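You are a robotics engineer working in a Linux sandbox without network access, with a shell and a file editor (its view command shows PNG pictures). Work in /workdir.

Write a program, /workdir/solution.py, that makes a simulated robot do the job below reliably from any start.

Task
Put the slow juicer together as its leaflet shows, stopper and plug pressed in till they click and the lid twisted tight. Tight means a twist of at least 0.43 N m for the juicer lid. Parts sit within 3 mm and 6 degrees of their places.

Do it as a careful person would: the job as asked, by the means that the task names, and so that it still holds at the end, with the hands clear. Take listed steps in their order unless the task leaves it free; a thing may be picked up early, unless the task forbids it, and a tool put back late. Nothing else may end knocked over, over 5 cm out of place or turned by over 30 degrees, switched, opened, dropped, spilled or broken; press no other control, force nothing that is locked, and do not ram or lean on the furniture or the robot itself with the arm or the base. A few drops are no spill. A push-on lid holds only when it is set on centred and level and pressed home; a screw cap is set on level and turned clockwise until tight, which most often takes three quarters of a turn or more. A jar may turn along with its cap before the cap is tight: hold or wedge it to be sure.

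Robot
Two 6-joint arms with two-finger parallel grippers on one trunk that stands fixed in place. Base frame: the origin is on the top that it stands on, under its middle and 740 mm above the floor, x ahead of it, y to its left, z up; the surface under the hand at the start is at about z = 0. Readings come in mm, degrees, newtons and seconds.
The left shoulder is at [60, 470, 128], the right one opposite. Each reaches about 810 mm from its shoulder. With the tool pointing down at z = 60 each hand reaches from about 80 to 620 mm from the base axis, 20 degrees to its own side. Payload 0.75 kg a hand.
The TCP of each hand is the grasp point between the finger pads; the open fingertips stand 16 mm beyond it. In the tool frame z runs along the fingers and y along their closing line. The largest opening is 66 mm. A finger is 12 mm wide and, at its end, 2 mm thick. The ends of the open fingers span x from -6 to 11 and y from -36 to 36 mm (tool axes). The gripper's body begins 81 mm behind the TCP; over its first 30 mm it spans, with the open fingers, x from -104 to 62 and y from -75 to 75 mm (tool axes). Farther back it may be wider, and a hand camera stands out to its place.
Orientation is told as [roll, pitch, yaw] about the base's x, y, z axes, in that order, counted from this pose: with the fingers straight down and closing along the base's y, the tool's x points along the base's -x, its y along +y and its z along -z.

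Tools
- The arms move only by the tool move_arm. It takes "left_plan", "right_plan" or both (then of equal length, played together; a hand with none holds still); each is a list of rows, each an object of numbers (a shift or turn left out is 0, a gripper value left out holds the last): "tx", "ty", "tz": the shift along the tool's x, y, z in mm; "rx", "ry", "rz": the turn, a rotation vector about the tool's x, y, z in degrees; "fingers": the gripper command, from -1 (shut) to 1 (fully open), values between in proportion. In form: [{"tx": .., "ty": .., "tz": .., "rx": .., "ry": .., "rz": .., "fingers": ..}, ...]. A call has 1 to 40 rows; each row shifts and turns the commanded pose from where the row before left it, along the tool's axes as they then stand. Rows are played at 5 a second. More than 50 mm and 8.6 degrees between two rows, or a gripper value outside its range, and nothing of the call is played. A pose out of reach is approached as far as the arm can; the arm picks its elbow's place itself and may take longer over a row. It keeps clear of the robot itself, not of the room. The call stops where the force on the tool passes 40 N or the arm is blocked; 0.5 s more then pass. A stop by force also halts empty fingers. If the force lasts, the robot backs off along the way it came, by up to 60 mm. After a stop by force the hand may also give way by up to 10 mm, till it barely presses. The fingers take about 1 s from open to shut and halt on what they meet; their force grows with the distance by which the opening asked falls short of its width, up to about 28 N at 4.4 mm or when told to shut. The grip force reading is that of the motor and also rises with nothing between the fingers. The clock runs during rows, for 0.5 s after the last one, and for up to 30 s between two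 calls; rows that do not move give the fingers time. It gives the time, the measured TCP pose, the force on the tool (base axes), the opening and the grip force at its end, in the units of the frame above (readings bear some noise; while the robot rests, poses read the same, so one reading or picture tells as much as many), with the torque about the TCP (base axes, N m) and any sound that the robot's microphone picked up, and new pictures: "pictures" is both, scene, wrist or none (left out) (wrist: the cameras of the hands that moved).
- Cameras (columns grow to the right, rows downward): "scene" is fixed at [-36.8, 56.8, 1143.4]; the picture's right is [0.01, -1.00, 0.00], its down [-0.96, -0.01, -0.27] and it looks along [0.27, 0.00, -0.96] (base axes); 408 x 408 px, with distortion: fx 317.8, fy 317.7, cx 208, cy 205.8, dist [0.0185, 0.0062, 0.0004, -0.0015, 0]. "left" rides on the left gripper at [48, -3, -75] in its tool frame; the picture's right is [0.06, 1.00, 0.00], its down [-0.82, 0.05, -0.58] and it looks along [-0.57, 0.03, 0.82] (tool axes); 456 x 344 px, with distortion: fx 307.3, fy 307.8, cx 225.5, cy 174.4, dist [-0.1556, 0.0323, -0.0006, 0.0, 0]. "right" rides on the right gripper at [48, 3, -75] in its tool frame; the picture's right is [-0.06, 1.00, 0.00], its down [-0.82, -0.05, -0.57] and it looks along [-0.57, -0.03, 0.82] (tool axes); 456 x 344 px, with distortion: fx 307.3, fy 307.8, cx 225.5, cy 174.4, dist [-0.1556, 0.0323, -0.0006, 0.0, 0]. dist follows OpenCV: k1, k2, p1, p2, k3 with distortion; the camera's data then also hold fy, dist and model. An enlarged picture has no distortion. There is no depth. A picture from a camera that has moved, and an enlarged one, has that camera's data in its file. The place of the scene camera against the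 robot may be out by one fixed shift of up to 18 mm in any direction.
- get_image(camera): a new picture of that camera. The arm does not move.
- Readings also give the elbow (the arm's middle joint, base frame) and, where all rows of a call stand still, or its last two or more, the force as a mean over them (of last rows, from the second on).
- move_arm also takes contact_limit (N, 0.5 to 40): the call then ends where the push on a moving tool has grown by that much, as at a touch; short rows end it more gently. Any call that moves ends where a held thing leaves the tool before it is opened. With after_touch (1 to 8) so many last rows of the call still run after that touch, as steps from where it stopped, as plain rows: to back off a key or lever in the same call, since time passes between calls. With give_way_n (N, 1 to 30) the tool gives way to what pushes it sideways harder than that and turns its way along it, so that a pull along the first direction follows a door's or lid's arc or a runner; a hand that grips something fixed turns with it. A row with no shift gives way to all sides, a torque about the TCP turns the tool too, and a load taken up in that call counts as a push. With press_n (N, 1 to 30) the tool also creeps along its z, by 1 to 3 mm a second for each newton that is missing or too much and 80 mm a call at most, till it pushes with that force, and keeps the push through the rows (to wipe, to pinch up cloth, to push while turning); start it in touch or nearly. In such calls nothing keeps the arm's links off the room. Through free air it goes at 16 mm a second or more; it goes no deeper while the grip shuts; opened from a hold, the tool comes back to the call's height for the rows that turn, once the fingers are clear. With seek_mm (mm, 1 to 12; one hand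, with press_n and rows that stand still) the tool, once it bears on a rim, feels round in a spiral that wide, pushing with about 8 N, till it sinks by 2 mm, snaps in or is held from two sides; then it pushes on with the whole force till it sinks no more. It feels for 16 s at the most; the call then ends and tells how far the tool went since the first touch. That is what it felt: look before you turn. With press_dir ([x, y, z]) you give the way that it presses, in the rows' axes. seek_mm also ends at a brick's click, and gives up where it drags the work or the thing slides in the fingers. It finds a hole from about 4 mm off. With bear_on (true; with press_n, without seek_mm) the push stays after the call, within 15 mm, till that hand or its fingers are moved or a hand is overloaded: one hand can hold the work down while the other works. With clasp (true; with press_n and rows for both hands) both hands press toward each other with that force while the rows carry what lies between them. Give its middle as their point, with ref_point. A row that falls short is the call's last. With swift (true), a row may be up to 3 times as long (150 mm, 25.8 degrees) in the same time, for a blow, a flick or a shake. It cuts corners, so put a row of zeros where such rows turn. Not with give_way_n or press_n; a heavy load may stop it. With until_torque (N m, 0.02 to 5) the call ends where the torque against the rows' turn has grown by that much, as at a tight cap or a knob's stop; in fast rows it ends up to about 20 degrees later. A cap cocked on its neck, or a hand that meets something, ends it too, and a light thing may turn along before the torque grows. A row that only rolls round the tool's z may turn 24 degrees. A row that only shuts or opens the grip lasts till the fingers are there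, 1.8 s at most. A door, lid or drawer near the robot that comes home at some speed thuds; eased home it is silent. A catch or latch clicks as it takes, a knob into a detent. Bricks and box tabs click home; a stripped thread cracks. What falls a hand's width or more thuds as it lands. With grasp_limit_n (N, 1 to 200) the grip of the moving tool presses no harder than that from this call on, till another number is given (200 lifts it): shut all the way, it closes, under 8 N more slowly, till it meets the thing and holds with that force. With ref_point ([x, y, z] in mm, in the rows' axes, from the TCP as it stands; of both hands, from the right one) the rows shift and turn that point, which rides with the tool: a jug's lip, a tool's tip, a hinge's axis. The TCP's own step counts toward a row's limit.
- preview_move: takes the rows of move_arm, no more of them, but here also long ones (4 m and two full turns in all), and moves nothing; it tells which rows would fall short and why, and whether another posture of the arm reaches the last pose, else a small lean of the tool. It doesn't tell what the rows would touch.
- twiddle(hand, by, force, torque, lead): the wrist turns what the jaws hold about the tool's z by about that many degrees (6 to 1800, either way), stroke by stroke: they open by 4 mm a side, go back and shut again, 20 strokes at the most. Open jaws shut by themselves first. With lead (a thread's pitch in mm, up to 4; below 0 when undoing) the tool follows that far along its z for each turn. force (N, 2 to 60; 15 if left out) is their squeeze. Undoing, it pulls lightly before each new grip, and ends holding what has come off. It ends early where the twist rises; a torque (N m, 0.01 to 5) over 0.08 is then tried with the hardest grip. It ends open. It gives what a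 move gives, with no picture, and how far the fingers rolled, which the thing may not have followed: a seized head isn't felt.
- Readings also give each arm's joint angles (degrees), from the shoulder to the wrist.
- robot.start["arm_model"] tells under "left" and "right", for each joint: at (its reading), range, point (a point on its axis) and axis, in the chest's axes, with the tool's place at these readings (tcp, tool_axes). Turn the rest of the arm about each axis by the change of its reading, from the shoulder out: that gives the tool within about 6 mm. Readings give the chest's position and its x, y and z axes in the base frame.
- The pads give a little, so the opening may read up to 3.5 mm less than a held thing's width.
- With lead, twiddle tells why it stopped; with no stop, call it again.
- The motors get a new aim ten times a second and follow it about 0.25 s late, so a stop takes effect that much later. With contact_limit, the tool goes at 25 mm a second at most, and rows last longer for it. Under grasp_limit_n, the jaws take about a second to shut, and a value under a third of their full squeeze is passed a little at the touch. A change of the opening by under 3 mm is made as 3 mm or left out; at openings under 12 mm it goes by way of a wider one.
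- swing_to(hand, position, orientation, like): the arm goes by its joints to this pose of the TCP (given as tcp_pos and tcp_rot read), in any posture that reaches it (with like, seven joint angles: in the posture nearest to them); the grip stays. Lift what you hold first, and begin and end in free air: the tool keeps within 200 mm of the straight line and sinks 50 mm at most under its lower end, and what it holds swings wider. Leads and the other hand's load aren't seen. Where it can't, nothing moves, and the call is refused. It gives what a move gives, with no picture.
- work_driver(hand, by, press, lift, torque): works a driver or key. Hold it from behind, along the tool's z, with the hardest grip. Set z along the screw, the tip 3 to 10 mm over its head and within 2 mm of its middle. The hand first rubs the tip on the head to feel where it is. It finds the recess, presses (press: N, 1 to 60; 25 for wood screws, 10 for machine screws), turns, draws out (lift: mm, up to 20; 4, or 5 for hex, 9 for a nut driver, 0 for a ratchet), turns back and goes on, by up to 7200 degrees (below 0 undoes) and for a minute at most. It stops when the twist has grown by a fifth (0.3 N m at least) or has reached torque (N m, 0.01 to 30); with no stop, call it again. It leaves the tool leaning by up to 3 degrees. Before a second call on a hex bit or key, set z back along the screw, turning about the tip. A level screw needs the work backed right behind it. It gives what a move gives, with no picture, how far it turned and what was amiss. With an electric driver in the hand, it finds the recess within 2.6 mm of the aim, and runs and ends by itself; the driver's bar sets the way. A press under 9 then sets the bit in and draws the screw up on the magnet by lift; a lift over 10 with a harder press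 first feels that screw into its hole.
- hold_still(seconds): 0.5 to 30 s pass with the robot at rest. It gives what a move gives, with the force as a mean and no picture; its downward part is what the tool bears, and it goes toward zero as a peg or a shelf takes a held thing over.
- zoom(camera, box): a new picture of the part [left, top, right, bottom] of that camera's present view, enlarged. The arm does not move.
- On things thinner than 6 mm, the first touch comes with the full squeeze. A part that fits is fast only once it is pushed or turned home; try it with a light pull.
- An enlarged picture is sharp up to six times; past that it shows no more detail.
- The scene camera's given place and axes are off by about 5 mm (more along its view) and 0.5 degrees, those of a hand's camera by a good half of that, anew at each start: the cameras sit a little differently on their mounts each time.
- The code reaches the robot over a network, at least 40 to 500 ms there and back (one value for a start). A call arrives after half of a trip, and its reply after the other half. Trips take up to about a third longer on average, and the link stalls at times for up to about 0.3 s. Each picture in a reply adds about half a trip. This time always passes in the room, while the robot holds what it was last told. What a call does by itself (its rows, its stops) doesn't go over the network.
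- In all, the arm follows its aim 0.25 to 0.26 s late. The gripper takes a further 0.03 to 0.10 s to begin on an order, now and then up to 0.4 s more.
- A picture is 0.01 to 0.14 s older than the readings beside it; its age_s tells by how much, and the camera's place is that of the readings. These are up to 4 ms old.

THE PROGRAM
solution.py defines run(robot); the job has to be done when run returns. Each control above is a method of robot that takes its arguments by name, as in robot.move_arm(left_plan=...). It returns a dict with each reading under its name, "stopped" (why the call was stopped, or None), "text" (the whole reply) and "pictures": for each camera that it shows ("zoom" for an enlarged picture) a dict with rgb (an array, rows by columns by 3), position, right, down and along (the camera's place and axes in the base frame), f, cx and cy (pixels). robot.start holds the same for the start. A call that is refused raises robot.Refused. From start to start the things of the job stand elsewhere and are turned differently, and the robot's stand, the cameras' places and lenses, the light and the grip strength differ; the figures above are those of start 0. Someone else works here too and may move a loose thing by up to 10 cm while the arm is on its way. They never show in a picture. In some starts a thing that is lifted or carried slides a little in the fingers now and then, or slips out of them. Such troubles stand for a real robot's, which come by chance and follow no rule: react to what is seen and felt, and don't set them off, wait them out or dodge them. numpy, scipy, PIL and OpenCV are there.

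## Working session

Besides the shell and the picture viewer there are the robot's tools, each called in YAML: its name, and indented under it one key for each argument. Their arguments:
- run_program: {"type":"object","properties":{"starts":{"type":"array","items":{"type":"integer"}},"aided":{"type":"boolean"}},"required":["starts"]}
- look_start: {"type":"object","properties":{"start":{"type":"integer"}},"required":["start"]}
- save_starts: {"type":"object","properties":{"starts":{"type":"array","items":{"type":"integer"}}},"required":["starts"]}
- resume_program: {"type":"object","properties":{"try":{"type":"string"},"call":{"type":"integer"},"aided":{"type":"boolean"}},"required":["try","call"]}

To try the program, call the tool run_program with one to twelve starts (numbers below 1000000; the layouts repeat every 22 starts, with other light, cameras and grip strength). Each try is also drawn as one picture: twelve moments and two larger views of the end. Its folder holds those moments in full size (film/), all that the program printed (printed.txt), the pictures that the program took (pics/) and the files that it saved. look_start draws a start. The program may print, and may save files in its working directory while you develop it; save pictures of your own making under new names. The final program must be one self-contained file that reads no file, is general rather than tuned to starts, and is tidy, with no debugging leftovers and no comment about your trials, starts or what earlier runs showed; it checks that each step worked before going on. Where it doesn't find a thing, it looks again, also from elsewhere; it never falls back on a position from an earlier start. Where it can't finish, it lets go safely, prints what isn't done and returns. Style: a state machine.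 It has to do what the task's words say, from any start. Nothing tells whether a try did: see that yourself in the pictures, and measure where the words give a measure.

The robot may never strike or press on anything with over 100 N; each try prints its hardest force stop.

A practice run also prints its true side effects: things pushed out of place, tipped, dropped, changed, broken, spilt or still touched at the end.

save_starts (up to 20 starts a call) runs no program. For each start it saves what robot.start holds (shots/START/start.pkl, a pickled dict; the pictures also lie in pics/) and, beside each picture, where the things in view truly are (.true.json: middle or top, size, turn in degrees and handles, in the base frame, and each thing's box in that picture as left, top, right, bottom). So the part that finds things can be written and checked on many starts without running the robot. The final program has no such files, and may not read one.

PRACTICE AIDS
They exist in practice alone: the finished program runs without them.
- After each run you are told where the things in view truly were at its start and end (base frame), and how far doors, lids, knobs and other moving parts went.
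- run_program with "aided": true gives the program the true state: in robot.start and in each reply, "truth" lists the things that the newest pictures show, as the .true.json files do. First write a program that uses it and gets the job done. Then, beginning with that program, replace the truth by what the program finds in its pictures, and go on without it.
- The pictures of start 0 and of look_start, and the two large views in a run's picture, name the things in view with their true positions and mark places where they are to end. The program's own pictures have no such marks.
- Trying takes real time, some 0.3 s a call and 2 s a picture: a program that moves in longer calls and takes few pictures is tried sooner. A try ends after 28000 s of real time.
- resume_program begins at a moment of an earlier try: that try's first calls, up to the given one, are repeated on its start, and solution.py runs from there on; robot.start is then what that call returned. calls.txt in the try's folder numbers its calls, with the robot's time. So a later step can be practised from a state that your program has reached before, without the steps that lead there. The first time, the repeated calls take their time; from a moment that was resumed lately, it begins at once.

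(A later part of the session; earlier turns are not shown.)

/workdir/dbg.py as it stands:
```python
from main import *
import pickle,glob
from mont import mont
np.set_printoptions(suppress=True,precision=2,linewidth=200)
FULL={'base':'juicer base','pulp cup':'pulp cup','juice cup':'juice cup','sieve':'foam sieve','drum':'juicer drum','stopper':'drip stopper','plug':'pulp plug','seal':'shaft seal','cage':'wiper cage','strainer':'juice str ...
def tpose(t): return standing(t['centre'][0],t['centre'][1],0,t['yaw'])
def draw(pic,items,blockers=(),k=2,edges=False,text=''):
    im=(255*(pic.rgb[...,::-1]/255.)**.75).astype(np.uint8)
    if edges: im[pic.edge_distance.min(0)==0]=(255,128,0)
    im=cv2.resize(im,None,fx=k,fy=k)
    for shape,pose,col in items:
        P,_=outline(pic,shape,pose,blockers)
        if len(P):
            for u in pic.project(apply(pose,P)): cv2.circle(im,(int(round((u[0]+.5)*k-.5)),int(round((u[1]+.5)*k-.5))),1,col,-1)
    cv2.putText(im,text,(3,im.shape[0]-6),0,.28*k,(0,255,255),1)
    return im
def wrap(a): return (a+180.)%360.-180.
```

```bash
cd /workdir; cat src/f_parts.py src/g_scene.py
```

```text
# ---------------------------------------------------------------- parts and grasps

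@dataclass
class Part:
    """Where a part belongs and how the fingers take it."""

    name: str
    parent: str             # what it is seated on
    x: float                # its seat in the parent's frame
    z: float
    entry: float            # how far it is lowered from where it first meets what is there
    offset: float           # from its axis to the middle of what the fingers take
    width: float            # of what the fingers take
    tips: float             # height of the fingertips on it
    squashes: tuple = (1,)  # the shares of its width that the grip may leave it
    squeeze: float = 200
    drop: float = 0.0       # how far above the seat it is let go
    spare: float = 16.0     # by how much the fingers open wider than what they take
    depth: float = 0.0      # how much farther the fingers reach along the tool

    @property
    def shape(self):
        return SHAPES[self.name]

    @property
    def opening(self):
        return min(66.0, self.width + self.spare)

    def grasp(self, turn, lean, side):
        """The tool's pose in the part's frame; it leans about the closing line."""
        tips = shift(0, side * self.offset, self.tips + 6 * abs(math.sin(math.radians(lean))))
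        depth = self.depth + 3 * (abs(lean) > 60)
        return spin(2, turn) @ tips @ spin(1, -lean) @ TOOL_DOWN @ shift(*depth * UP - FINGERTIPS)

    def holds(self):
        """The ways to take the part when it has toppled. The auger would swing if it were held by its pin."""
        across = [replace(self, offset=0, **BODY_HOLDS[self.name])] if self.name in BODY_HOLDS else []
        return across + [self] * (self.name != "auger")


PARTS = [
    Part("pulp cup", "base", Base.RING_X, Base.TRAY, 5, 34.3, 3, 54),
    Part("juice cup", "base", -Base.RING_X, Base.TRAY, 5, 34.3, 3, 54),
    Part("sieve", "juice cup", 0, 56, 7, 32.1, 10, 17, (0.63, 0.66, 0.7, 0.75), drop=7),
    Part("drum", "base", 0, Base.DECK, 34, 56.1, 4, 30),
    Part("stopper", "drum", Drum.JUICE_X, 14, 9, 0, 20, 12, (0.93,)),
    Part("plug", "drum", Drum.PULP_X, 14, 9, 0, 28, 12, (0.93,)),
    Part("seal", "base", 0, 110, 9, 0, 24, 1.5, (0.81,), 6, drop=20),
    Part("cage", "base", 0, 110, 45, 45.25, 4.5, 47.5, spare=11),
    Part("strainer", "base", 0, 110, 55, 39.25, 4.5, 59.5),
    Part("auger", "base", 0, 120, 52, 0, 13.5, 58),
    Part("lid", "base", 0, 145.3, 9, 0, 43.4, 69, drop=3),
    Part("hopper", "base", 0, 225, 12, 45.75, 4.5, 27),
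    Part("pusher", "base", 0, 194.3, 66, 0, 24.6, 60),
]
# How the fingers take a toppled part across its body.
BODY_HOLDS = {"auger": {"width": 50, "tips": 31, "depth": 4}, "pusher": {"width": 34, "tips": 22},
              "stopper": {"tips": 9}, "plug": {"tips": 9}, "strainer": {"width": 58, "tips": 1},
              "sieve": {"width": 56, "tips": 2}, "seal": {"tips": -2.5}}
BUNGS = ("stopper", "plug")
PUSH_FITS = (*BUNGS, "seal")
STANDING_FREE = ("pulp cup", "juice cup", "sieve")
BACK = shift(0, 0, -55)
LEANS = [0] + [side * lean for lean in (10, 20, 30, 40, 50, 60, 75, 90, 105, 120, 135, 150) for side in (1, -1)]
TURNS = np.arange(0, 360, 15.0)


@dataclass
class Move:
    """One carry of a part, to its seat or to a free spot of the table."""

    part: Part
    arm: Arm
    grasp: np.ndarray       # the tool in the part's frame
    source: np.ndarray
    target: np.ndarray
    to_seat: bool
    cost: float
    touch_up: bool = False  # the part stands in its seat under a spout and is only shifted a little
    holding: bool = False
    setbacks: int = 0

    @property
    def entry(self):
        return self.part.entry if self.to_seat and not self.touch_up else 1.0

    @property
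    def foot(self):
        """The middle of the part's underside, in the tool frame."""
        return inverse(self.grasp)[:3, 3]

    def tool(self, height=0.0):
        """The tool's pose with the part so far above its target."""
        return shift(0, 0, height) @ self.target @ self.grasp

    def height(self):
        return -self.arm.miss(self.tool(), self.foot)[2]


def awkwardness(room, arm, part, pose, rise, limit):
    """How ill a tool pose suits the arm, with the ways up and back from it, and how little room the hand has."""
    path = []
    for stop in (pose, shift(0, 0, rise) @ pose, pose @ BACK):
        path.append(arm.reach(stop, 3))
        if path[-1] is None:
            return np.inf
    _, _, elbow, roll, pitch, twist = np.abs(path).T
    cost = ((max(0, 40 - elbow.min()) / 14) ** 2 + (max(0, 60 - elbow[0]) / 18) ** 2 + (roll.max() / 60) ** 2
            + (twist.max() / 200) ** 2 + (max(0, twist.max() - 148) / 12) ** 2
            + (max(0, 35 - pitch.min()) / 10) ** 2 + (max(0, pitch.max() - 108) / 7) ** 2)
    if part.name in PUSH_FITS and pose[2, 3] > Base.DECK:
        cost += (max(0, 68 - elbow[0]) / 8) ** 2
    gap = room.clearance(arm, path, hand_points(part.opening), part.name) if cost < limit else -np.inf
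    return cost + 3 * (max(0, 14 - gap) / 10) ** 2 + 8 * max(0, 1.5 - gap)


def best_turn(room, arm, part, place, grasp, rise, limit=45.0):
    """The cost and pose of the turn about the part's own axis at which a grasp suits this place best."""
    best, lying = (np.inf, place), 45 < tilt(place) < 135
    if lying:
        place = place @ spin(2, bearing(place[2, :2]))
    for turn in (0,) if part.shape.keyed else (0, 180) if lying else TURNS:
        turned = place @ spin(2, turn)
        cost = awkwardness(room, arm, part, turned @ grasp, rise, min(limit, best[0]))
        if cost < min(limit, best[0]):
            best = cost, turned
    return best


def plan_move(room, arms, part, source, target, to_seat, limit=20.0):
    """The move whose arm and grasp suit both the place where the part is and its target, or None."""
    best, least = None, (tilt(source) + tilt(target)) / 2
    for lean, arm, side, turn in itertools.product(LEANS, arms, (1, -1) if part.offset else (1,),
                                                   TURNS if part.shape.keyed else (0,)):
        grasp, cost = part.grasp(turn, lean, side), ((abs(lean) - least) / 20) ** 2
        if cost >= limit or abs(lean) > 60 and (part.offset or least < 60):
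            continue
        picking, taken = best_turn(room, arm, part, source, grasp, 30, limit - cost)
        if cost + picking < limit:
            rise = part.entry + 22 if to_seat else 28
            putting, put = best_turn(room, arm, part, target, grasp, rise, limit - cost - picking)
            if cost + picking + putting < limit:
                limit = cost + picking + putting
                best = Move(part, arm, grasp, taken, put, to_seat, limit)
    return best


def free_spots(room, part, near):
    """Places on the table with room for the part and the fingers, well apart, the nearest to a point first."""
    spots = table_points((130, -400), (580, 330), 20)
    gaps = np.min([room.gaps(spots + (0, 0, z), part.name, table=False) for z in (8, 45)], axis=0)
    spots = spots[gaps > part.shape.bound + 20]
    while len(spots):
        spot = spots[np.argmin(norm(spots[:, :2] - near[:2]))]
        spots = spots[norm(spots - spot) > 45]
        yield standing(*spot, bearing(room.poses["base"][:, 0]))


def plan(room, arms, part):
    """The part's next move: to its seat, or first to a spot where it stands better for that; None if there is none."""
    source, seat = room.poses[part.name], shift(0, 0, part.drop) @ room.seat(part)
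    toppled = tilt(source) > 45
    best = None if toppled else plan_move(room, arms, part, source, seat, True)
    hold, limit = part.holds()[-1] if toppled else part, best.cost - 6 if best else 36.0
    for spot in itertools.islice(free_spots(room, part, (source + seat)[:3, 3] / 2), 24 * (tilt(source) < 115)):
        if limit < 4:
            break
        onward = plan_move(room, arms, part, spot, seat, True, min(limit, 20))
        move = onward and plan_move(room, arms, hold, source, spot, False, min(limit - onward.cost, 24))
        if move:
            best, limit = move, move.cost + onward.cost - 4
    if toppled:
        return plan_laying(room, arms, part, source, 2 * best.cost - 12 if best else 40.0) or best
    return best


def plan_laying(room, arms, part, source, limit):
    """The move that lays a toppled part on its side such that it can then be stood up, or None."""
    best, holds = None, part.holds()[:None if tilt(source) < 115 else 1]
    rest = min(part.shape.rests(), key=lambda pose: abs(tilt(pose) - 90))
    rest = shift(*apply(rest, (0, 0, part.shape.height / 2)) * (-1, -1, 0)) @ rest
    for spot in itertools.islice(free_spots(room, part, np.array([380, -400 if source[1, 3] < 0 else 300])), 10):
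        for yaw in range(0, 360, 30) if limit > 4 else ():
            lying = spot @ spin(2, yaw) @ rest
            onward = plan_move(room, arms, part.holds()[-1], lying, spot, False, min(limit, 20) / 2)
            for hold in holds if onward else ():
                move = plan_move(room, arms, hold, source, lying, False, limit - 2 * onward.cost)
                if move:
                    best, limit = move, move.cost + 2 * onward.cost - 2
    return best


# ---------------------------------------------------------------- calibration

ERROR_SPREAD = np.array([0.6, 0.6, 0.6, 3, 3, 3, 8, 8, 4, 0.5, 0.5, 0.5, 2.5, 2.5, 2.5, 0.4, 0.4, 0.4])


def viewpoint(arm, point, turn, pitch, roll, distance):
    """The tool pose from which the hand's camera looks at a point; turn counts from the arm's own bearing."""
    heading = bearing(point - arm.shoulder[:3, 3])
    pose = spin(2, heading) @ spin(1, -pitch) @ spin(0, roll) @ spin(2, turn) @ TOOL_DOWN
    camera = pose @ arm.mount
    pose[:3, 3] = point - distance * camera[:3, 2] - camera[:3, 3]
    return pose


def adjust(arm, base, base_spread, sightings):
    """Fits the arm's errors and the base's place to sightings (joints, base in the camera, weight)."""
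    def placed(values):
        return base @ standing(values[18], values[19], 0, values[20])

    def misses(values):
        arm.calibrate(values[:18])
        out = [values / np.r_[ERROR_SPREAD, base_spread]]
        for joints, seen, weight in sightings:
            miss = weight @ unscrew(inverse(arm.camera(joints) @ seen) @ placed(values))
            out.append(miss / (1 + miss @ miss / 40) ** 0.35)
        return np.concatenate(out)

    values = least_squares(misses, np.r_[arm.errors, 0, 0, 0], x_scale=np.r_[ERROR_SPREAD, base_spread]).x
    arm.calibrate(values[:18])
    return placed(values)


def sighting(joints, picture, found):
    doubt = np.linalg.inv(found.information + 1e-3 * np.eye(6)) + np.diag([0.25, 0.25, 0.25, 0.08, 0.08, 0.08]) ** 2
    return joints, inverse(picture.pose) @ found.pose, np.linalg.cholesky(np.linalg.inv(doubt)).T


# ---------------------------------------------------------------- finding the parts

TABLE = np.array([(-60.0, -700.0), (820.0, 520.0)])
TILES = [(x, y) for x in (200, 540) for y in (-420, -80, 260)]


def overhead(robot):
    """Enlarged pictures of the scene camera, joined into one that looks straight down, at a pixel to the mm."""
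    whole = robot.get_image(camera="scene")["pictures"]["scene"]
    view = Picture(whole)
    shots = [whole]
    for x, y in TILES:
        middle = np.array([x, y, 30.0])
        half = min(210 * view.scale(middle), view.size.min() / 2)
        centre = np.clip(view.project(middle), half, view.size - half)
        box = np.r_[centre - half, centre + half].tolist()
        shots.append(robot.zoom(camera="scene", box=box)["pictures"]["zoom"])
    return join(shots)


def join(shots):
    (x, y, height), (near, right), (far, left) = shots[0]["position"], *TABLE
    floor = np.stack(np.meshgrid(np.arange(far, near, -1), np.arange(left, right, -1), [0.0], indexing="ij"), -1)[:, :, 0]
    rgb, weights = np.zeros(floor.shape, np.float32), np.full(floor.shape[:2], 1e-6, np.float32)
    for shot in shots:
        view = Picture(shot)
        pixels = view.project(floor).astype(np.float32)
        inside = np.minimum(pixels, view.size - 1 - pixels).min(-1)
        weight = np.clip(inside, 0, 20 if shot is not shots[0] else 0.01)
        rgb += weight[..., None] * cv2.remap(shot["rgb"], pixels, None, cv2.INTER_CUBIC)
        weights += weight
    return {"rgb": (rgb / weights[..., None]).astype(np.uint8), "position": (x, y, height), "right": (0, -1, 0),
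            "down": (-1, 0, 0), "along": (0, 0, -1), "f": height, "cx": left - y, "cy": far - x}


def first(items):
    return items[0]


def rating(found, colour):
    """How much speaks for a thing resting in a pose; that it stands upright is likelier than that it is upside down."""
    return found.merit * (0.4 + colour) * (0.9 if tilt(found.pose) > 150 else 1)


def tints(picture):
    """Every pixel's colour, in the terms of COLOURS."""
    red, green, blue = np.moveaxis(np.log(picture.plain + 0.03), -1, 0)
    light = (red + green + blue) / 3
    table = table_points((50, -450), (520, 350), 10)
    table = table[picture.sees(table, ())]
    light -= np.median(light[picture.index(picture.project(table))] if len(table) else light)
    return np.dstack([red - green, blue - green, light])


class Finder:
    """Searches a picture for things that rest on the table, by their colours and edges."""

    SURE = 0.33

    def __init__(self, picture, room, backdrop=None):
        self.picture, self.room, self.colours = picture, room, tints(picture)
        self.shade = 1.0 if picture.blockers else 0.35     # a hand casts shadows, and its camera sees little table
        self.fresh = np.ones(picture.hidden.shape, np.float32)
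        if backdrop:
            change = np.abs(np.log((picture.plain + 0.03) / (backdrop.plain + 0.03))).max(2)
            self.fresh = np.clip(np.maximum(change / 0.2, backdrop.hidden), 0.2, 1)

    def likeness(self, name, index=...):
        """From 1 for pixels of this thing's colour down to 0; those that look like the backdrop count for little."""
        colour = np.array(COLOURS[name], np.float32)
        spread = np.r_[0.1 + 0.2 * np.abs(colour[:2]), self.shade].astype(np.float32)
        return self.fresh[index] / (1 + (((self.colours[index] - colour) / spread) ** 2).sum(-1) / 4) ** 2

    def leaflet(self):
        """The leaflet's place, from the front edge of the sheet behind the base, or None."""
        base = self.room.poses["base"]
        xs, ys = base[0, 3] + np.arange(120, 450, 2.0), base[1, 3] + np.arange(-400, 400, 4.0)
        spots = np.stack(np.meshgrid(xs, ys, [0.0], indexing="ij"), -1)[:, :, 0]
        paper = self.likeness("leaflet", self.picture.index(self.picture.project(spots))) > 0.4
        share = cv2.blur(paper.astype(np.float32), (104, 3))
        rows = np.flatnonzero(share.max(1) > 0.7)
        if len(rows):
            row = share[min(rows[0] + 2, len(xs) - 1)]
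            return standing(xs[rows[0]] + 92, ys[row > row.max() - 0.02].mean())
        return None

    def matches(self, shape, rest, alike, spots):
        """How well a shape in this rest pose matches at each spot."""
        picture, scores = self.picture, np.zeros(len(spots))
        cells = spots[:, 0] // 130 * 100 + spots[:, 1] // 130
        for cell in np.unique(cells):
            middle = spots[cells == cell].mean(0)
            pose, offsets = shift(*middle) @ rest, (spots[cells == cell] - middle)[:, None]
            points, tangents = outline(picture, shape, pose, ())
            if len(points) >= 8:
                every = 1 + len(points) // 70
                points, skin = apply(pose, points[::every]), apply(pose, shape.skin[::3])
                skin = skin[picture.sees(skin, [(shape, pose)])]
                normals = picture.normals(points, tangents[::every] @ pose[:3, :3].T)
                edges = picture.nearness(picture.project(points + offsets), normals, 3 * picture.scale(middle))
                colour = alike[picture.index(picture.project(skin + offsets))].sum(1) / max(len(skin), 1)
                scores[cells == cell] = edges.mean(1) * (0.4 + colour)
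        return scores

    def colour(self, name, pose):
        """How well the picture has the thing's colour where it would show."""
        skin = apply(pose, SHAPES[name].skin)
        skin = skin[self.picture.sees(skin, [(SHAPES[name], pose), *self.room.blockers(name.replace("spouts", "drum"))])]
        return self.likeness(name, self.picture.index(self.picture.project(skin))).sum() / (len(skin) + 3)

    def in_view(self, name, pose):
        return self.picture.holds(apply(pose, SHAPES[name].skin)).mean() > 0.6

    def confirm(self, name, guess):
        """The score and pose of a thing that rests near the guess."""
        shape = SHAPES[name]
        frame = shift(*apply(guess, (0, 0, shape.height / 2)))
        spread = (3, 3, 0, 0, 0, 5 * (shape.keyed or 1 < tilt(guess) < 179))
        guess = self.turn_drum(guess) if name == "drum" else guess
        found = fit([self.picture], shape, guess, spread, frame, self.room.blockers(name))
        return rating(found, self.colour(name, found.pose)), found.pose

    def turn_drum(self, drum):
        """The drum's pose with the turn at which its black spouts show best, the narrow and the wide one."""
        turns = sorted(range(0, 180, 5), key=lambda turn: -self.colour("spouts", drum @ spin(2, turn)))
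        other = next(turn for turn in turns if 20 < abs(turn - turns[0]) < 160)
        fits = [fit([self.picture], SHAPES["spouts"], drum @ spin(2, turn + half), (2.5, 2.5, 0, 0, 0, 4),
                    blockers=self.room.blockers("drum")) for turn in (turns[0], other) for half in (0, 180)]
        return max(fits, key=lambda found: (found.merit + 1) * (1 + self.colour("spouts", found.pose))).pose

    def candidates(self, name, rests, spots, count=4):
        """The best places for a thing among these spots, as pairs of score and pose."""
        picture, shape, alike = self.picture, SHAPES[name], self.likeness(name)
        spots, guesses, unexplained = spots[picture.holds(spots)], [], alike.copy()
        for other, pose in self.room.blockers("base"):
            hull = cv2.convexHull(picture.project(apply(pose, other.points)).astype(np.int32))
            cv2.fillConvexPoly(unexplained, hull, 0.1)
        for rest in rests if len(spots) else ():
            middle = apply(rest, (0, 0, shape.height / 2))
            width = 1 + int(min(2 * shape.radius, 110) * picture.scale(spots.mean(0)))
            promise = cv2.blur(unexplained, (width, width))[picture.index(picture.project(spots + middle[2] * UP))]
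            promise *= 1 - 3 * self.room.doubt(name, spots)
            yaws = range(0, 180, 12) if shape.keyed else range(0, 360, 15) if 1 < tilt(rest) < 179 else (0,)
            hopeful, own = spots[np.argsort(-promise)[:12000 if len(yaws) == 1 else 3000]], []
            for yaw in yaws:
                pose = spin(2, yaw) @ shift(-middle[0], -middle[1]) @ rest
                scores = self.matches(shape, pose, alike, hopeful)
                for _ in range(count):
                    best = np.argmax(scores)
                    own.append((scores[best], shift(*hopeful[best]) @ pose))
                    scores[norm(hopeful - hopeful[best]) < shape.radius / 2] = 0
            guesses += sorted(own, key=first)[-count:]
        return sorted((self.confirm(name, guess) for _, guess in guesses), key=first, reverse=True)

    def find(self, names, spots, toppled):
        """Puts into the room those of these parts that show at one of the spots, the surest first."""
        room, found = self.room, []
        spots = spots[room.gaps(spots + 6 * UP, table=False, fixtures=False) > 0]
        for name in names:
            rests = SHAPES[name].rests()[:None if toppled else 1]
            found += [(score - room.doubt(name, pose[:3, 3]), name, pose)
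                      for score, pose in self.candidates(name, rests, spots) if score > self.SURE - 0.06 * toppled]
        for score, name, pose in sorted(found, key=first, reverse=True):
            inside = room.gaps(apply(pose, SHAPES[name].skin), table=False, fixtures=False) < -2
            if score > self.SURE / 2 and name not in room.poses and inside.mean() < 0.1 and self.in_view(name, pose):
                room.poses[name] = pose
                room.last_seen.setdefault(name, pose[:3, 3])
                if toppled:
                    room.strayed.add(name)


def best_rest(finders, name, spots):
    """The score and pose of the way to rest at one of these spots that best explains several pictures of a part."""
    shape, blockers, best = SHAPES[name], finders[0].room.blockers(name), (0.0, None)
    guesses = [guess for finder in finders for rest in shape.rests() for guess in finder.candidates(name, [rest], spots, 2)]
    for _, guess in sorted(guesses, key=first)[-14:]:
        found = fit([finder.picture for finder in finders], shape, guess, (3, 3, 3, 5, 5, 6),
                    shift(*apply(guess, (0, 0, shape.height / 2))), blockers)
        colour = np.mean([finder.colour(name, found.pose) for finder in finders])
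        best = max(best, (rating(found, colour), found.pose), key=first)
    return best
```

```bash
cd /workdir; cat src/a_maths.py src/b_shapes.py; cat dev.py
```

```text
"""Assembles the slow juicer in the order of its leaflet.

The scene camera finds the parts, the hand cameras calibrate both arms on the
juicer's base, and a state machine then picks, seats and checks one part after
the other. Lengths are in mm and angles in degrees; a pose is a 4x4 matrix.
"""
import contextlib
import itertools
import math
from dataclasses import dataclass, replace

import cv2
import numpy as np
from scipy.optimize import least_squares
from scipy.spatial.transform import Rotation

# ---------------------------------------------------------------- poses

UP = np.array([0.0, 0.0, 1.0])
TOOL_DOWN = np.diag([-1.0, 1.0, -1.0, 1.0])


def shift(x=0.0, y=0.0, z=0.0):
    pose = np.eye(4)
    pose[:3, 3] = x, y, z
    return pose


def spin(axis, angle):
    """A turn about the x, y or z axis (0, 1 or 2)."""
    c, s = math.cos(math.radians(angle)), math.sin(math.radians(angle))
    i, j = (axis + 1) % 3, (axis + 2) % 3
    pose = np.eye(4)
    pose[i, i], pose[i, j], pose[j, i], pose[j, j] = c, -s, s, c
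    return pose


def screw(step):
    """The pose of a shift (first three values) and a rotation vector (last three)."""
    pose = shift(*step[:3])
    pose[:3, :3] = cv2.Rodrigues(np.radians(np.asarray(step[3:], float)))[0]
    return pose


def unscrew(pose):
    return np.r_[pose[:3, 3], Rotation.from_matrix(pose[:3, :3]).as_rotvec(degrees=True)]


def inverse(pose):
    back = np.eye(4)
    back[:3, :3] = pose[:3, :3].T
    back[:3, 3] = -back[:3, :3] @ pose[:3, 3]
    return back


def apply(pose, points):
    return np.asarray(points, float) @ pose[:3, :3].T + pose[:3, 3]


def norm(vectors):
    return np.linalg.norm(vectors, axis=-1)


def unit(vectors):
    return vectors / (norm(vectors)[..., None] + 1e-12)


def bearing(vector):
    return math.degrees(math.atan2(vector[1], vector[0]))


def tilt(pose):
    return math.degrees(math.acos(min(1.0, max(-1.0, pose[2, 2]))))


def standing(x, y, z=0.0, yaw=0.0):
    return shift(x, y, z) @ spin(2, yaw)


def levelled(pose):
    """The pose after the least turn that makes its z axis upright."""
    axis = np.cross(pose[:3, 2], UP)
    level = screw(np.r_[0, 0, 0, unit(axis) * tilt(pose)]) @ pose
    level[:3, 3] = pose[:3, 3]
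    return level


def between(first, last, share):
    pose = first @ screw(np.r_[0, 0, 0, unscrew(inverse(first) @ last)[3:] * share])
    pose[:3, 3] = first[:3, 3] + share * (last[:3, 3] - first[:3, 3])
    return pose


# ---------------------------------------------------------------- shapes

def circle(radius, z, x=0.0, angles=None):
    """Points and tangents of a level circle."""
    if angles is None:
        angles = np.linspace(0, 360, int(np.clip(radius * 3.2, 40, 110)), endpoint=False)
    c, s = np.cos(np.radians(angles)), np.sin(np.radians(angles))
    return np.c_[x + radius * c, radius * s, z + 0 * c], np.c_[-s, c, 0 * c]


def line(first, last):
    """Points and tangents of a straight edge."""
    first, last = np.array(first, float), np.array(last, float)
    count = max(3, int(norm(last - first) / 3))
    points = first + np.linspace(0.1, 0.9, count)[:, None] * (last - first)
    return points, np.tile(unit(last - first), (count, 1))


class Shape:
    """A turned part: its sections in (radius, height) and the edges that show in a picture."""

    GRID = 0.25

    def __init__(self, sections, rims, curves=(), clear=False, ribs=()):
        self.corners = np.array([*itertools.chain(*sections), *ribs], np.float32)
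        self.radius, self.height = self.corners.max(axis=0).tolist()
        self.bound = math.hypot(self.radius, self.height / 2)
        self.clear, self.keyed = clear, bool(curves)
        body = np.zeros((int(self.height / self.GRID) + 5, int(self.radius / self.GRID) + 5), np.uint8)
        for section in sections:
            cv2.fillPoly(body, [np.round(np.array(section) / self.GRID + [0, 2]).astype(np.int32)], 1)
        self.body = cv2.erode(body, np.ones((3, 3))) > 0
        self.distance = cv2.distanceTransform(1 - np.pad(body, (0, 160)), cv2.DIST_L2, 5) * self.GRID
        edges = [circle(*rim) for rim in rims] + list(curves)
        self.points, self.tangents = (np.concatenate(column) for column in zip(*edges))
        self.skin = self.spread_over_faces(sections)
        self.sides = [(a, b) for section in sections for a, b in zip(section, section[1:]) if b[1] - a[1] > 8]

    def edges(self, eye):
        """Points and tangents of the rims, and of the outline that the sides have for an eye in the part's frame."""
        edges, towards = [(self.points, self.tangents)], math.atan2(eye[1], eye[0])
        for (r0, z0), (r1, z1) in self.sides:
            cosine = (r0 + (r1 - r0) * (eye[2] - z0) / (z1 - z0)) / (math.hypot(*eye[:2]) + 1e-6)
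            for angle in towards + np.arccos([cosine] * 2) * (1, -1) if abs(cosine) < 0.9 else ():
                c, s = math.cos(angle), math.sin(angle)
                edges.append(line((r0 * c, r0 * s, z0), (r1 * c, r1 * s, z1)))
        return (np.concatenate(column) for column in zip(*edges))

    def rests(self):
        """The poses in which the part can stay on a table: upright first, then on its side or upside down."""
        rows, columns = np.nonzero(self.body)
        middle = np.array([0, np.average(rows - 2, weights=columns) * self.GRID])
        hull = cv2.convexHull(np.r_[self.corners, self.corners * np.float32((-1, 1))])[:, 0].astype(float)
        poses = [np.eye(4)]
        for first, last in zip(hull, np.roll(hull, -1, 0)):
            along = unit(last - first)
            outward = np.array([along[1], -along[0]])
            if (not self.keyed and outward[0] >= 0 and outward[1] > -0.99 and norm(last - first) > 6
                    and (middle - first) @ along > -2 and (last - middle) @ along > -2):
                poses.append(shift(0, 0, outward @ first) @ spin(1, 90 + bearing(outward)))
        return poses

    @staticmethod
    def spread_over_faces(sections, count=160):
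        """Points spread evenly over the surface, where its colour is read."""
        spots = np.concatenate([np.linspace(a, b, 2 + int(2 * math.dist(a, b)))[1:-1]
                                for section in sections
                                for a, b in zip(section, section[1:] + section[:1])])
        area = np.cumsum(spots[:, 0])
        radius, z = spots[np.searchsorted(area, (np.arange(count) + 0.5) / count * area[-1])].T
        angle = 2.39996 * np.arange(count)
        return np.c_[radius * np.cos(angle), radius * np.sin(angle), z]

    def look_up(self, table, points):
        rows, columns = table.shape
        row = np.clip(points[..., 2] / self.GRID + 2.5, 0, rows - 1).astype(int)
        radius = np.hypot(points[..., 0], points[..., 1])
        return table[row, np.minimum(radius / self.GRID + 0.5, columns - 1).astype(int)]

    def blocks(self, points):
        """Which of these points, in the part's frame, stop a line of sight."""
        return self.look_up(self.body, points) & (not self.clear)

    def gap(self, points, hollow=False):
        """How far these points are from the part's envelope or, where they may enter it, from its walls."""
        gap = cylinder_gap(points, self.radius, 0, self.height)
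        return np.maximum(gap, self.look_up(self.distance, points)) if hollow else gap


def cylinder_gap(points, radius, bottom, top):
    side = np.hypot(points[..., 0], points[..., 1]) - radius
    end = np.maximum(points[..., 2] - top, bottom - points[..., 2])
    return np.hypot(np.maximum(side, 0), np.maximum(end, 0)) + np.minimum(np.maximum(side, end), 0)


def box_gap(points, low, high):
    out = np.maximum(np.array(low, float) - points, points - np.array(high, float))
    return norm(np.maximum(out, 0)) + np.minimum(out.max(axis=-1), 0)


class Base(Shape):
    """The motor base. Its x axis points to the pulp side."""

    TRAY, DECK, ARCS, SHAFT, RING_X = 12.0, 105.0, 113.7, 138.0, 132.0
    OVAL = np.array([86.5, 66.7])

    def __init__(self):
        arc = np.r_[np.arange(21, 165, 3.0), np.arange(198, 340, 3.0)]
        curves = [circle(r, z, 0, arc) for r in (58.7, 64) for z in (self.DECK - 0.3, self.ARCS)]
        for x in (-self.RING_X, self.RING_X):
            curves += [circle(r, z, x, np.arange(0, 360, 5.0)) for r, z in ((39.1, 16.2), (36.5, 16.2), (36.5, 12.4))]
        points, tangents = circle(1, self.TRAY, 0, np.arange(0, 360, 4.0))
        curves.append((points * [*self.OVAL, 1], unit(tangents * [*self.OVAL, 1])))
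        super().__init__([[(58.7, 104), (64, 104), (64, self.ARCS), (58.7, self.ARCS)]], (), curves)
        self.skin = np.concatenate([circle(r, self.DECK + 0.5, 0, np.arange(0, 360, 30.0))[0] for r in (25, 45)])
        self.radius, self.height, self.bound, self.sides = 180.0, self.SHAFT, 195.0, []

    def blocks(self, points):
        z = points[..., 2]
        motor = (norm(points[..., :2] / (self.OVAL - 0.3)) < 1) & (z < self.DECK - 0.8) & (z > self.TRAY)
        radius = np.hypot(np.abs(points[..., 0]) - self.RING_X, points[..., 1])
        rings = (np.abs(radius - 37.8) < 1.1) & (z < 16) & (z > self.TRAY)
        shaft = (norm(points[..., :2]) < 6) & (z < self.SHAFT) & (z > self.TRAY)
        return motor | rings | shaft | (self.look_up(self.body, points) & (np.abs(points[..., 1]) > 15))

    def gap(self, points, hollow=False):
        core = points.copy()
        core[..., 0] -= np.clip(core[..., 0], -20, 20)
        return np.minimum.reduce([cylinder_gap(core, 67, 0, self.DECK - 3),
                                  np.maximum(cylinder_gap(points, 64, 0, self.ARCS), 58 - norm(points[..., :2])),
                                  cylinder_gap(points, 7, 0, self.SHAFT),
                                  box_gap(points, (-180, -72, 0), (180, 72, 14))])


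class Drum(Shape):
    """The clear drum with its two black spouts. Its x axis points to the pulp side."""

    JUICE_X, PULP_X, SOCKET, FLOOR = -78.0, 80.0, 22.5, 5.0

    def __init__(self, rims):
        curves = [circle(r, self.SOCKET, x) for x, radii in ((self.JUICE_X, (7.6, 11.3)), (self.PULP_X, (11.3, 15.0)))
                  for r in radii]
        self.spouts = (((-118, -11.5, 0), (-58, 11.5, 14)), ((58, -17.2, 0), (118, 17.2, 14)))
        for side, half in ((-1, 11.5), (1, 17.2)):
            for z in (1.5, 12.5):
                curves += [line((side * 92, y, z), (side * 116, y, z)) for y in (-half, half)]
                curves.append(line((side * 118, 2 - half, z), (side * 118, half - 2, z)))
        super().__init__([[(7.5, 0), (58, 0), (58, 50), (54.2, 50), (54.2, 5), (7.5, 5)]], rims, curves, clear=True)
        self.bound = 122.0
        if not rims:
            self.skin = np.array([(side * x, y, 14.2) for side in (-1, 1) for x in range(66, 116, 6) for y in (-7, 0, 7)])

    def blocks(self, points):
        return np.minimum(*(box_gap(points, *spout) for spout in self.spouts)) < -0.6

    def gap(self, points, hollow=False):
        wall = super().gap(points)
        if hollow:
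            wall = np.maximum(wall, 54.2 - norm(points[..., :2]))
        return np.minimum.reduce([wall] + [box_gap(points, *spout) for spout in self.spouts])


def bung(head, stem):
    return Shape([[(0, 0), (stem, 0), (stem, 9), (head, 9), (head, 20), (head - 2, 22), (0, 22)]],
                 [(head - 2, 22), (head, 20), (head, 9), (stem, 0)])


CUP = Shape([[(0, 0), (33, 0), (36, 70), (32.9, 70), (30.3, 3), (0, 3)]],
            [(36, 70), (32.9, 70), (33, 0), (30.3, 3)])
SHAPES = {
    "base": Base(),
    "pulp cup": CUP,
    "juice cup": CUP,
    "sieve": Shape([[(0, 0), (24.8, 0), (31.4, 14), (37, 14), (37, 24), (30.25, 24), (27.25, 21),
                     (27.25, 13.5), (23, 4), (0, 4)]],
                   [(37, 24), (37, 14), (27.25, 21), (27.25, 13.5), (23, 4), (24.8, 0)]),
    "drum": Drum([(58, 50), (54.2, 50), (58, 0), (54.2, 5), (7.5, 5)]),
    "spouts": Drum([]),
    "stopper": bung(10, 6.8),
    "plug": bung(14, 10.8),
    "seal": Shape([[(6.3, 0), (12, 0), (12, 6.5), (10.5, 9), (6.3, 9)]],
                  [(10.5, 9), (6.3, 9), (12, 6.5), (12, 0), (6.3, 0)]),
    "cage": Shape([[(43, 0), (52.5, 0), (52.5, 8), (43, 8)], [(43, 45.5), (47.5, 45.5), (47.5, 55), (43, 55)]],
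                  [(47.5, 55), (43, 55), (47.5, 45.5), (43, 45.5), (52.5, 8), (43, 8), (52.5, 0), (43, 0)]),
    "strainer": Shape([[(12.6, 0), (28.8, 0), (28.8, 5), (27.6, 5), (38.5, 55), (41.5, 55), (41.5, 65), (37, 65),
                        (37, 55), (26, 5), (12.6, 5)]],
                      [(41.5, 65), (37, 65), (41.5, 55), (37, 55), (28.8, 0), (12.6, 5)]),
    "auger": Shape([[(0, 0), (19, 0), (24, 46), (6.75, 56), (6.75, 69), (0, 69)]],
                   [(6.75, 68), (6.75, 56), (24, 46), (19, 0), (6, 0)], ribs=[(29.7, 46)]),
    "lid": Shape([[(58.7, 0), (63.5, 0), (63.5, 10), (62.5, 10), (62.5, 36), (21.7, 36), (21.7, 91.5), (18, 91.5),
                   (18, 31.5), (54, 31.5), (54, 10), (58.7, 10)]],
                 [(62.6, 36), (62.6, 10), (63.4, 0), (21.7, 91.2), (18, 91.2), (21.7, 36), (18, 36)], clear=True),
    "hopper": Shape([[(22.5, 0), (26, 0), (26, 12), (48, 24), (48, 35), (43.5, 35), (43.5, 25), (17.7, 15),
                      (17.7, 12), (22.5, 12)]],
                    [(48, 35), (43.5, 35), (48, 24), (43.5, 25), (17.7, 15)]),
    "pusher": Shape([[(0, 0), (16.8, 0), (16.8, 46), (22, 46), (22, 50), (12, 50), (12.3, 77), (10, 80), (0, 80)]],
                    [(10, 80), (12.3, 77), (22, 50), (12, 50), (16.8, 0)]),
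}
# Logarithms of red over green, of blue over green, and of the lightness over the table's.
COLOURS = {
    "base": (0.04, -0.04, 0.70), "pulp cup": (0.04, -0.02, -0.44), "juice cup": (-0.44, -0.89, -0.49),
    "sieve": (0.03, -0.04, 0.39), "drum": (0.08, -0.09, 0.02), "stopper": (1.15, -0.12, -0.37),
    "plug": (0.21, -1.18, 0.09), "seal": (0.62, -0.78, -0.26), "cage": (-0.76, -0.09, -0.20),
    "strainer": (0.08, -0.07, -1.02), "auger": (0.48, -0.42, -0.47), "lid": (0.01, -0.06, 0.11),
    "hopper": (0.06, -0.07, 0.56), "pusher": (0.24, -0.11, -0.76), "leaflet": (0.08, -0.08, 0.35),
    "spouts": (0.01, 0.05, -0.75),
}


class Fingers:
    """Both fingers in the tool frame, a little enlarged, as they hide things from the hand's camera."""

    height, bound = 0.0, 95.0

    def __init__(self, opening):
        self.half = opening / 2

    def blocks(self, points):
        depth = 16 - points[..., 2]
        out = np.abs(points[..., 1]) - self.half
        thick = np.interp(depth, (0, 16, 31, 43, 56), (1.5, 8, 17, 22, 26))
        wide = np.interp(depth, (0, 45, 58), (6, 20, 28))
        return ((depth > -2) & (depth < 75) & (out > 0.1 * depth - 2.5) & (out < thick + 3)
                & (np.abs(points[..., 0] - 2.5) < wide + 2))


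import main, os, time, sys, functools
from dbg import *
SHORT={v:k for k,v in FULL.items()}
def r1(v): return '['+' '.join('%.1f'%x for x in np.ravel(v))+']'
def say(*a): open('log.txt','a').write(' '.join(str(x) for x in a)+'\n')
class Spy:
    def __init__(s,r): s._r=r; s.start=r.start; s.Refused=r.Refused; s.n=0; s.truth={}; s.job=None; s.t=0; s.take(r.start); s.fill()
    def fill(s):
        s.start=dict(s.start); s.start['pictures']=dict(s.start.get('pictures') or {})
        for c in('scene','left','right'):
            if c not in s.start['pictures']: s.start['pictures'][c]=s.get_image(camera=c)['pictures'][c]
    def take(s,r):
        for t in r.get('truth') or []:
            n=SHORT.get(t['name'],t['name']); o=s.truth.get(n); m=s.job and s.job.move
            if n in FULL and o and (norm(np.array(t['centre'])-o['ref'])>1.8) and not (m and m.part.name==n and m.holding): say('    [%d] MOVED'%s.n,n,r1(o['ref']),r1(t['centre']),t['tilt']); o=None
            t['ref']=t['centre'] if o is None or (m and m.part.name==n and m.holding) else o['ref']; s.truth[n]=t
    def __getattr__(s,name):
        def f(**k):
            r=getattr(s._r,name)(**k); s.n+=1; s.take(r); s.t=r.get('time_s',s.t)
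            if r.get('heard') or r.get('stopped'): say('    [%d]'%s.n,r.get('heard'),r.get('stopped'))
            return r
        return f
def tr(spy,n):
    t=spy.truth.get(n); return t and 'T%s z%.0f tilt %s yaw %.0f'%(r1(t['centre'][:2]),t['foot_top_z'][0],t['tilt'],t['yaw'])
class Dev(Job):
    cache=True; k=0; resumed=False
    def save(s,tag,pic,items,text='',k=2):
        s.k+=1; cv2.imwrite(f'd{s.k:03d}_{tag.replace(" ","")}.jpg',draw(pic,items,text=text,k=k),[1,80])
    def key(s): return '/workdir/tmp/cal3_%s.pkl'%'_'.join('%.0f'%v for v in s.robot.start['pictures']['scene']['position'])
    def survey(s):
        if s.robot.start['time_s']>5 and not s.calibrated:
            c=pickle.load(open(s.key(),'rb')); s.load(c); s.robot.get_image(camera='scene'); s.room.poses={'base':c['base']}; gone=True
            for p in PARTS[::-1]:
                t=s.robot.truth.get(p.name)
                if t is not None and (p.name in s.unseated or t['foot_top_z'][0]<8): continue
                if t is None and gone: continue
                gone=False; s.room.seated.add(p.name)
            for p in PARTS:
                if p.name in s.room.seated: s.room.poses[p.name]=s.room.seat(p)
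            say('resumed',s.room.seated)
        return Job.survey(s)
    unseated=()
    def load(s,c):
        for a,e in zip(s.arms,c['errors']): a.calibrate(e)
        s.scene_error=c['scene_error']; s.room.leaflet=c['leaflet']; s.calibrated=True; s.C=c['C']
    def calibrate(s):
        if s.cache and os.path.exists(s.key()):
            c=pickle.load(open(s.key(),'rb')); s.room.shift(c['base']@inverse(s.room.poses['base']),list(s.room.poses)); s.load(c); return s.survey
        nxt=Job.calibrate(s); B=s.room.poses['base']
        if 'base' in s.robot.truth: s.C=tpose(s.robot.truth['base'])@inverse(B)
        say(' off',r1(B[:2,3]-(s.C@B)[:2,3]),'yaw %.1f'%bearing(s.C[:,0]),*[r1(a.errors) for a in s.arms])
        pickle.dump(dict(errors=[a.errors for a in s.arms],base=B,C=s.C,scene_error=s.scene_error,leaflet=s.room.leaflet),open(s.key(),'wb')); return nxt
PU=[]
def PUSH(arm):
    t='P '+' '.join(PU); PU.clear(); return t
def install(job,spy):
    fit0=main.fit; job.fits=[]
    def fit1(pics,shape,guess,spread,frame=None,blockers=(),tries=3):
        f=fit0(pics,shape,guess,spread,frame,blockers,tries); job.fits.append((pics[0],shape,guess,f)); del job.fits[:-20]; return f
    main.fit=fit1
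    def wrap_(obj,name,after):
        f=getattr(obj,name)
        @functools.wraps(f)
        def g(*a,**k):
            job.fits.clear() if name in('locate','check_hold') else 0
            b=job.move and job.move.grasp.copy()
            try: r=f(*a,**k)
            except Exception as e:
                if name=='check_hold' and job.fits: after(None,a,k,b)
                raise
            after(r,a,k,b); return r
        setattr(obj,name,g)
    def mid(n,P): return r1(apply(job.C@P,(0,0,SHAPES[n].height/2))[:2])+' z%.1f'%P[2,3]
    def a_locate(r,a,k,b):
        pic,shape,guess,f=job.fits[-1]; job.save(a[1]+'_look',pic,[(shape,f.pose,(0,255,0))],'%.2f'%f.support)
        say('  look',a[1],'' if r is not None else 'FAILED','sup %.2f seen %.2f col %.2f'%(f.support,f.seen,Finder(pic,job.room).colour(a[1],f.pose)),r1(f.pose[:3,3]-a[2][:3,3]),'at',mid(a[1],f.pose),'tilt %.1f'%tilt(f.pose),tr(spy,a[1])); keep('look',a[1],pic,f.pose,guess=guess,spread=a[3])
    def a_hold(r,a,k,b):
        m=job.move; pic,shape,guess,f=max(job.fits[-len(m.part.squashes):],key=lambda t:t[3].merit); job.save(m.part.name+'_hold',pic,[(shape,f.pose,(0,255,0))],'%.2f'%f.support)
        P=m.arm.tool()@inverse(m.grasp)
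        say('  hold sup %.2f seen %.2f k %.2f n %d'%(f.support,f.seen,np.linalg.det(guess),len(job.fits)),r1(unscrew(shift(0,0,-12)@inverse(m.grasp)@b@shift(0,0,12))),'open',m.arm.opening,'tilt %.1f'%tilt(P),'at',mid(m.part.name,P),tr(spy,m.part.name))
        keep('hold',m.part.name,pic,f.pose,grasp=b)
    def keep(kind,name,pic,pose,**more):
        pickle.dump(dict(kind=kind,name=name,rgb=pic.rgb,cam=pic.pose,focal=pic.focal,centre=pic.centre,lens=pic.lens,fingers=(pic.blockers[0][0].half*2,pic.blockers[0][1]),pose=pose,poses=dict(job.room.poses),seated=set(job.room.seated),truth=dict(spy.truth),C=job.C,**more),open('p%03d.pkl'%job.k,'wb'))
    def a_drum(r,a,k,b):
        pic,shape,G,g=job.fits[-1]; job.save('spouts',pic,[(shape,g.pose,(0,255,0))],'%.2f'%g.support); m=job.move; B=job.room.poses['base']
        say('     spouts sup %.2f seen %.2f'%(g.support,g.seen),r1((g.pose-B)[:2,3]),'yaw %.1f'%(bearing(g.pose[:,0])-bearing(B[:,0])),'socket',r1(apply(job.C,m.target[:3,3])[:2]),tr(spy,'drum'))
    wrap_(job,'find_socket',a_drum)
    wrap_(job,'locate',a_locate); wrap_(job,'check_hold',a_hold)
    find0=Finder.find
    def find1(F,names,spots,toppled):
        names=list(names); find0(F,names,spots,toppled); R=job.room
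        say('  find',toppled,'missing',job.missing,*(['\n    %s %.2f at %s tilt %.0f %s'%(n,F.confirm(n,R.poses[n])[0],mid(n,R.poses[n]),tilt(R.poses[n]),tr(spy,n)) for n in names if n in R.poses] if len(names)<13 else []))
        pic=F.picture; rgb=pic.rgb; pic.rgb=(rgb*(1-.4*pic.hidden[...,None])).astype(np.uint8)
        job.save('find',pic,[(SHAPES[n],p,(0,255,0)) for n,p in R.poses.items()],k=1 if pic.size[0]>600 else 2); pic.rgb=rgb
        if names and job.calibrated: pickle.dump(dict(kind='find',names=names,rgb=pic.rgb,cam=pic.pose,focal=pic.focal,centre=pic.centre,lens=pic.lens,hidden=pic.hidden,poses=dict(R.poses),seated=set(R.seated),leaflet=R.leaflet,truth=dict(spy.truth),C=job.C),open('f%03d.pkl'%job.k,'wb'))
    Finder.find=find1
    rest0=main.best_rest
    def rest1(Fs,name,spots):
        t0=time.time(); r=rest0(Fs,name,spots); P=r[1]
        for F in Fs: job.save(name+'_inspect',F.picture,[(SHAPES[name],P,(0,255,0))] if P is not None else [],'%.2f'%r[0]); keep('inspect',name,F.picture,P,spots=spots)
        say('  inspect',name,len(Fs),'%.2f'%r[0],P is not None and (mid(name,P),round(tilt(P))),tr(spy,name),'%.0fs'%(time.time()-t0)); return r
    main.best_rest=rest1
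    for arm in job.arms:
        def a_motion(name,arm=arm):
            def after(r,a,k,b):
                m=job.move
                if name=='bear_down' and a[2]==0 or name=='sink' and sys._getframe(2).f_code.co_name in('come_down','line_up'): return
                if m and m.holding: say('   [%d]'%spy.n,name,a[2:] if name=='bear_down' else '','%.1f'%(r or 0),'foot',r1(-arm.miss(m.tool(),m.foot)),'tilt %.1f'%tilt(arm.tool()@inverse(m.grasp)),r1(arm.reply[arm.side+'_force']),arm.opening,PUSH(arm))
                else: say('   [%d]'%spy.n,'come_down',r1(-arm.miss(a[0],a[1])),PUSH(arm))
            return after
        for name in('come_down','bear_down','sink'): wrap_(arm,name,a_motion(name))
        def a_press(r,a,k,b,arm=arm): say('   [%d] press'%spy.n,a[0],'tips',r1(apply(arm.tool(),FINGERTIPS)-job.room.seat(job.move.part)[:3,3]),'elbow %.0f'%arm.joints[2],r1(arm.reply[arm.side+'_force']),arm.opening)
        def a_roll(r,a,k,b,arm=arm):
            if r>0.2 or a[0]<0: say('   [%d] roll %.0f'%(spy.n,a[0]),r,'q6 %.0f'%arm.joints[5],tr(spy,'lid'))
        wrap_(arm,'press',a_press); wrap_(arm,'roll',a_roll)
        def pushing(point,arm=arm,f=arm.pushing):
            v=f(point); L=sys._getframe(1).f_locals; PU.append('%.0f/%.1f'%(v,-arm.miss(L['pose'],point)[2])); return v
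        arm.pushing=pushing
    def state(name):
        f=getattr(job,name)
        @functools.wraps(f)
        def g():
            m=job.move
            if name=='approach': say('==',m.part.name,m.arm.side,'lean %.0f cost %.1f'%(180-tilt(m.grasp),m.cost),'' if m.to_seat else 'RELAY '+r1(m.target[:2,3]),'TOUCHUP'*bool(m.touch_up),'call',spy.n,'t %.0f real %.0f'%(spy.t,time.time()-T0))
            elif name not in('choose','grasp','carry','lower','release','verify','accept'): say(' >',name,'call',spy.n,'t %.0f real %.0f'%(spy.t,time.time()-T0))
            if name=='choose' and job.until and job.until in job.room.seated: return None
            try: return f()
            except Exception as e: say(' TROUBLE',name,e); raise
        setattr(job,name,g)
    for name in STATES:
        if hasattr(job,name): state(name)
    main.print=lambda *a: (say(' PRINT',*a) if str(a[0]).startswith(('verify:','survey: the base')) and len(a)==2 or a[0]=='survey: the base has been moved' else 0,print(*a))
STATES='survey calibrate choose approach grasp carry lower release click tighten verify accept recover push_seal search inspect put_aside give_up'.split()
def run(robot,**opt):
    global T0; T0=time.time()
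    spy=Spy(robot); job=spy.job=Dev(spy); job.C=np.eye(4); job.until=None; job.__dict__.update(opt); install(job,spy)
    try: job.run()
    finally:
        spy.get_image(camera='scene'); say('END t %.0f real %.0f calls %d'%(spy.t,time.time()-T0,spy.n))
        for n in FULL: say('  ',n,tr(spy,n))
```

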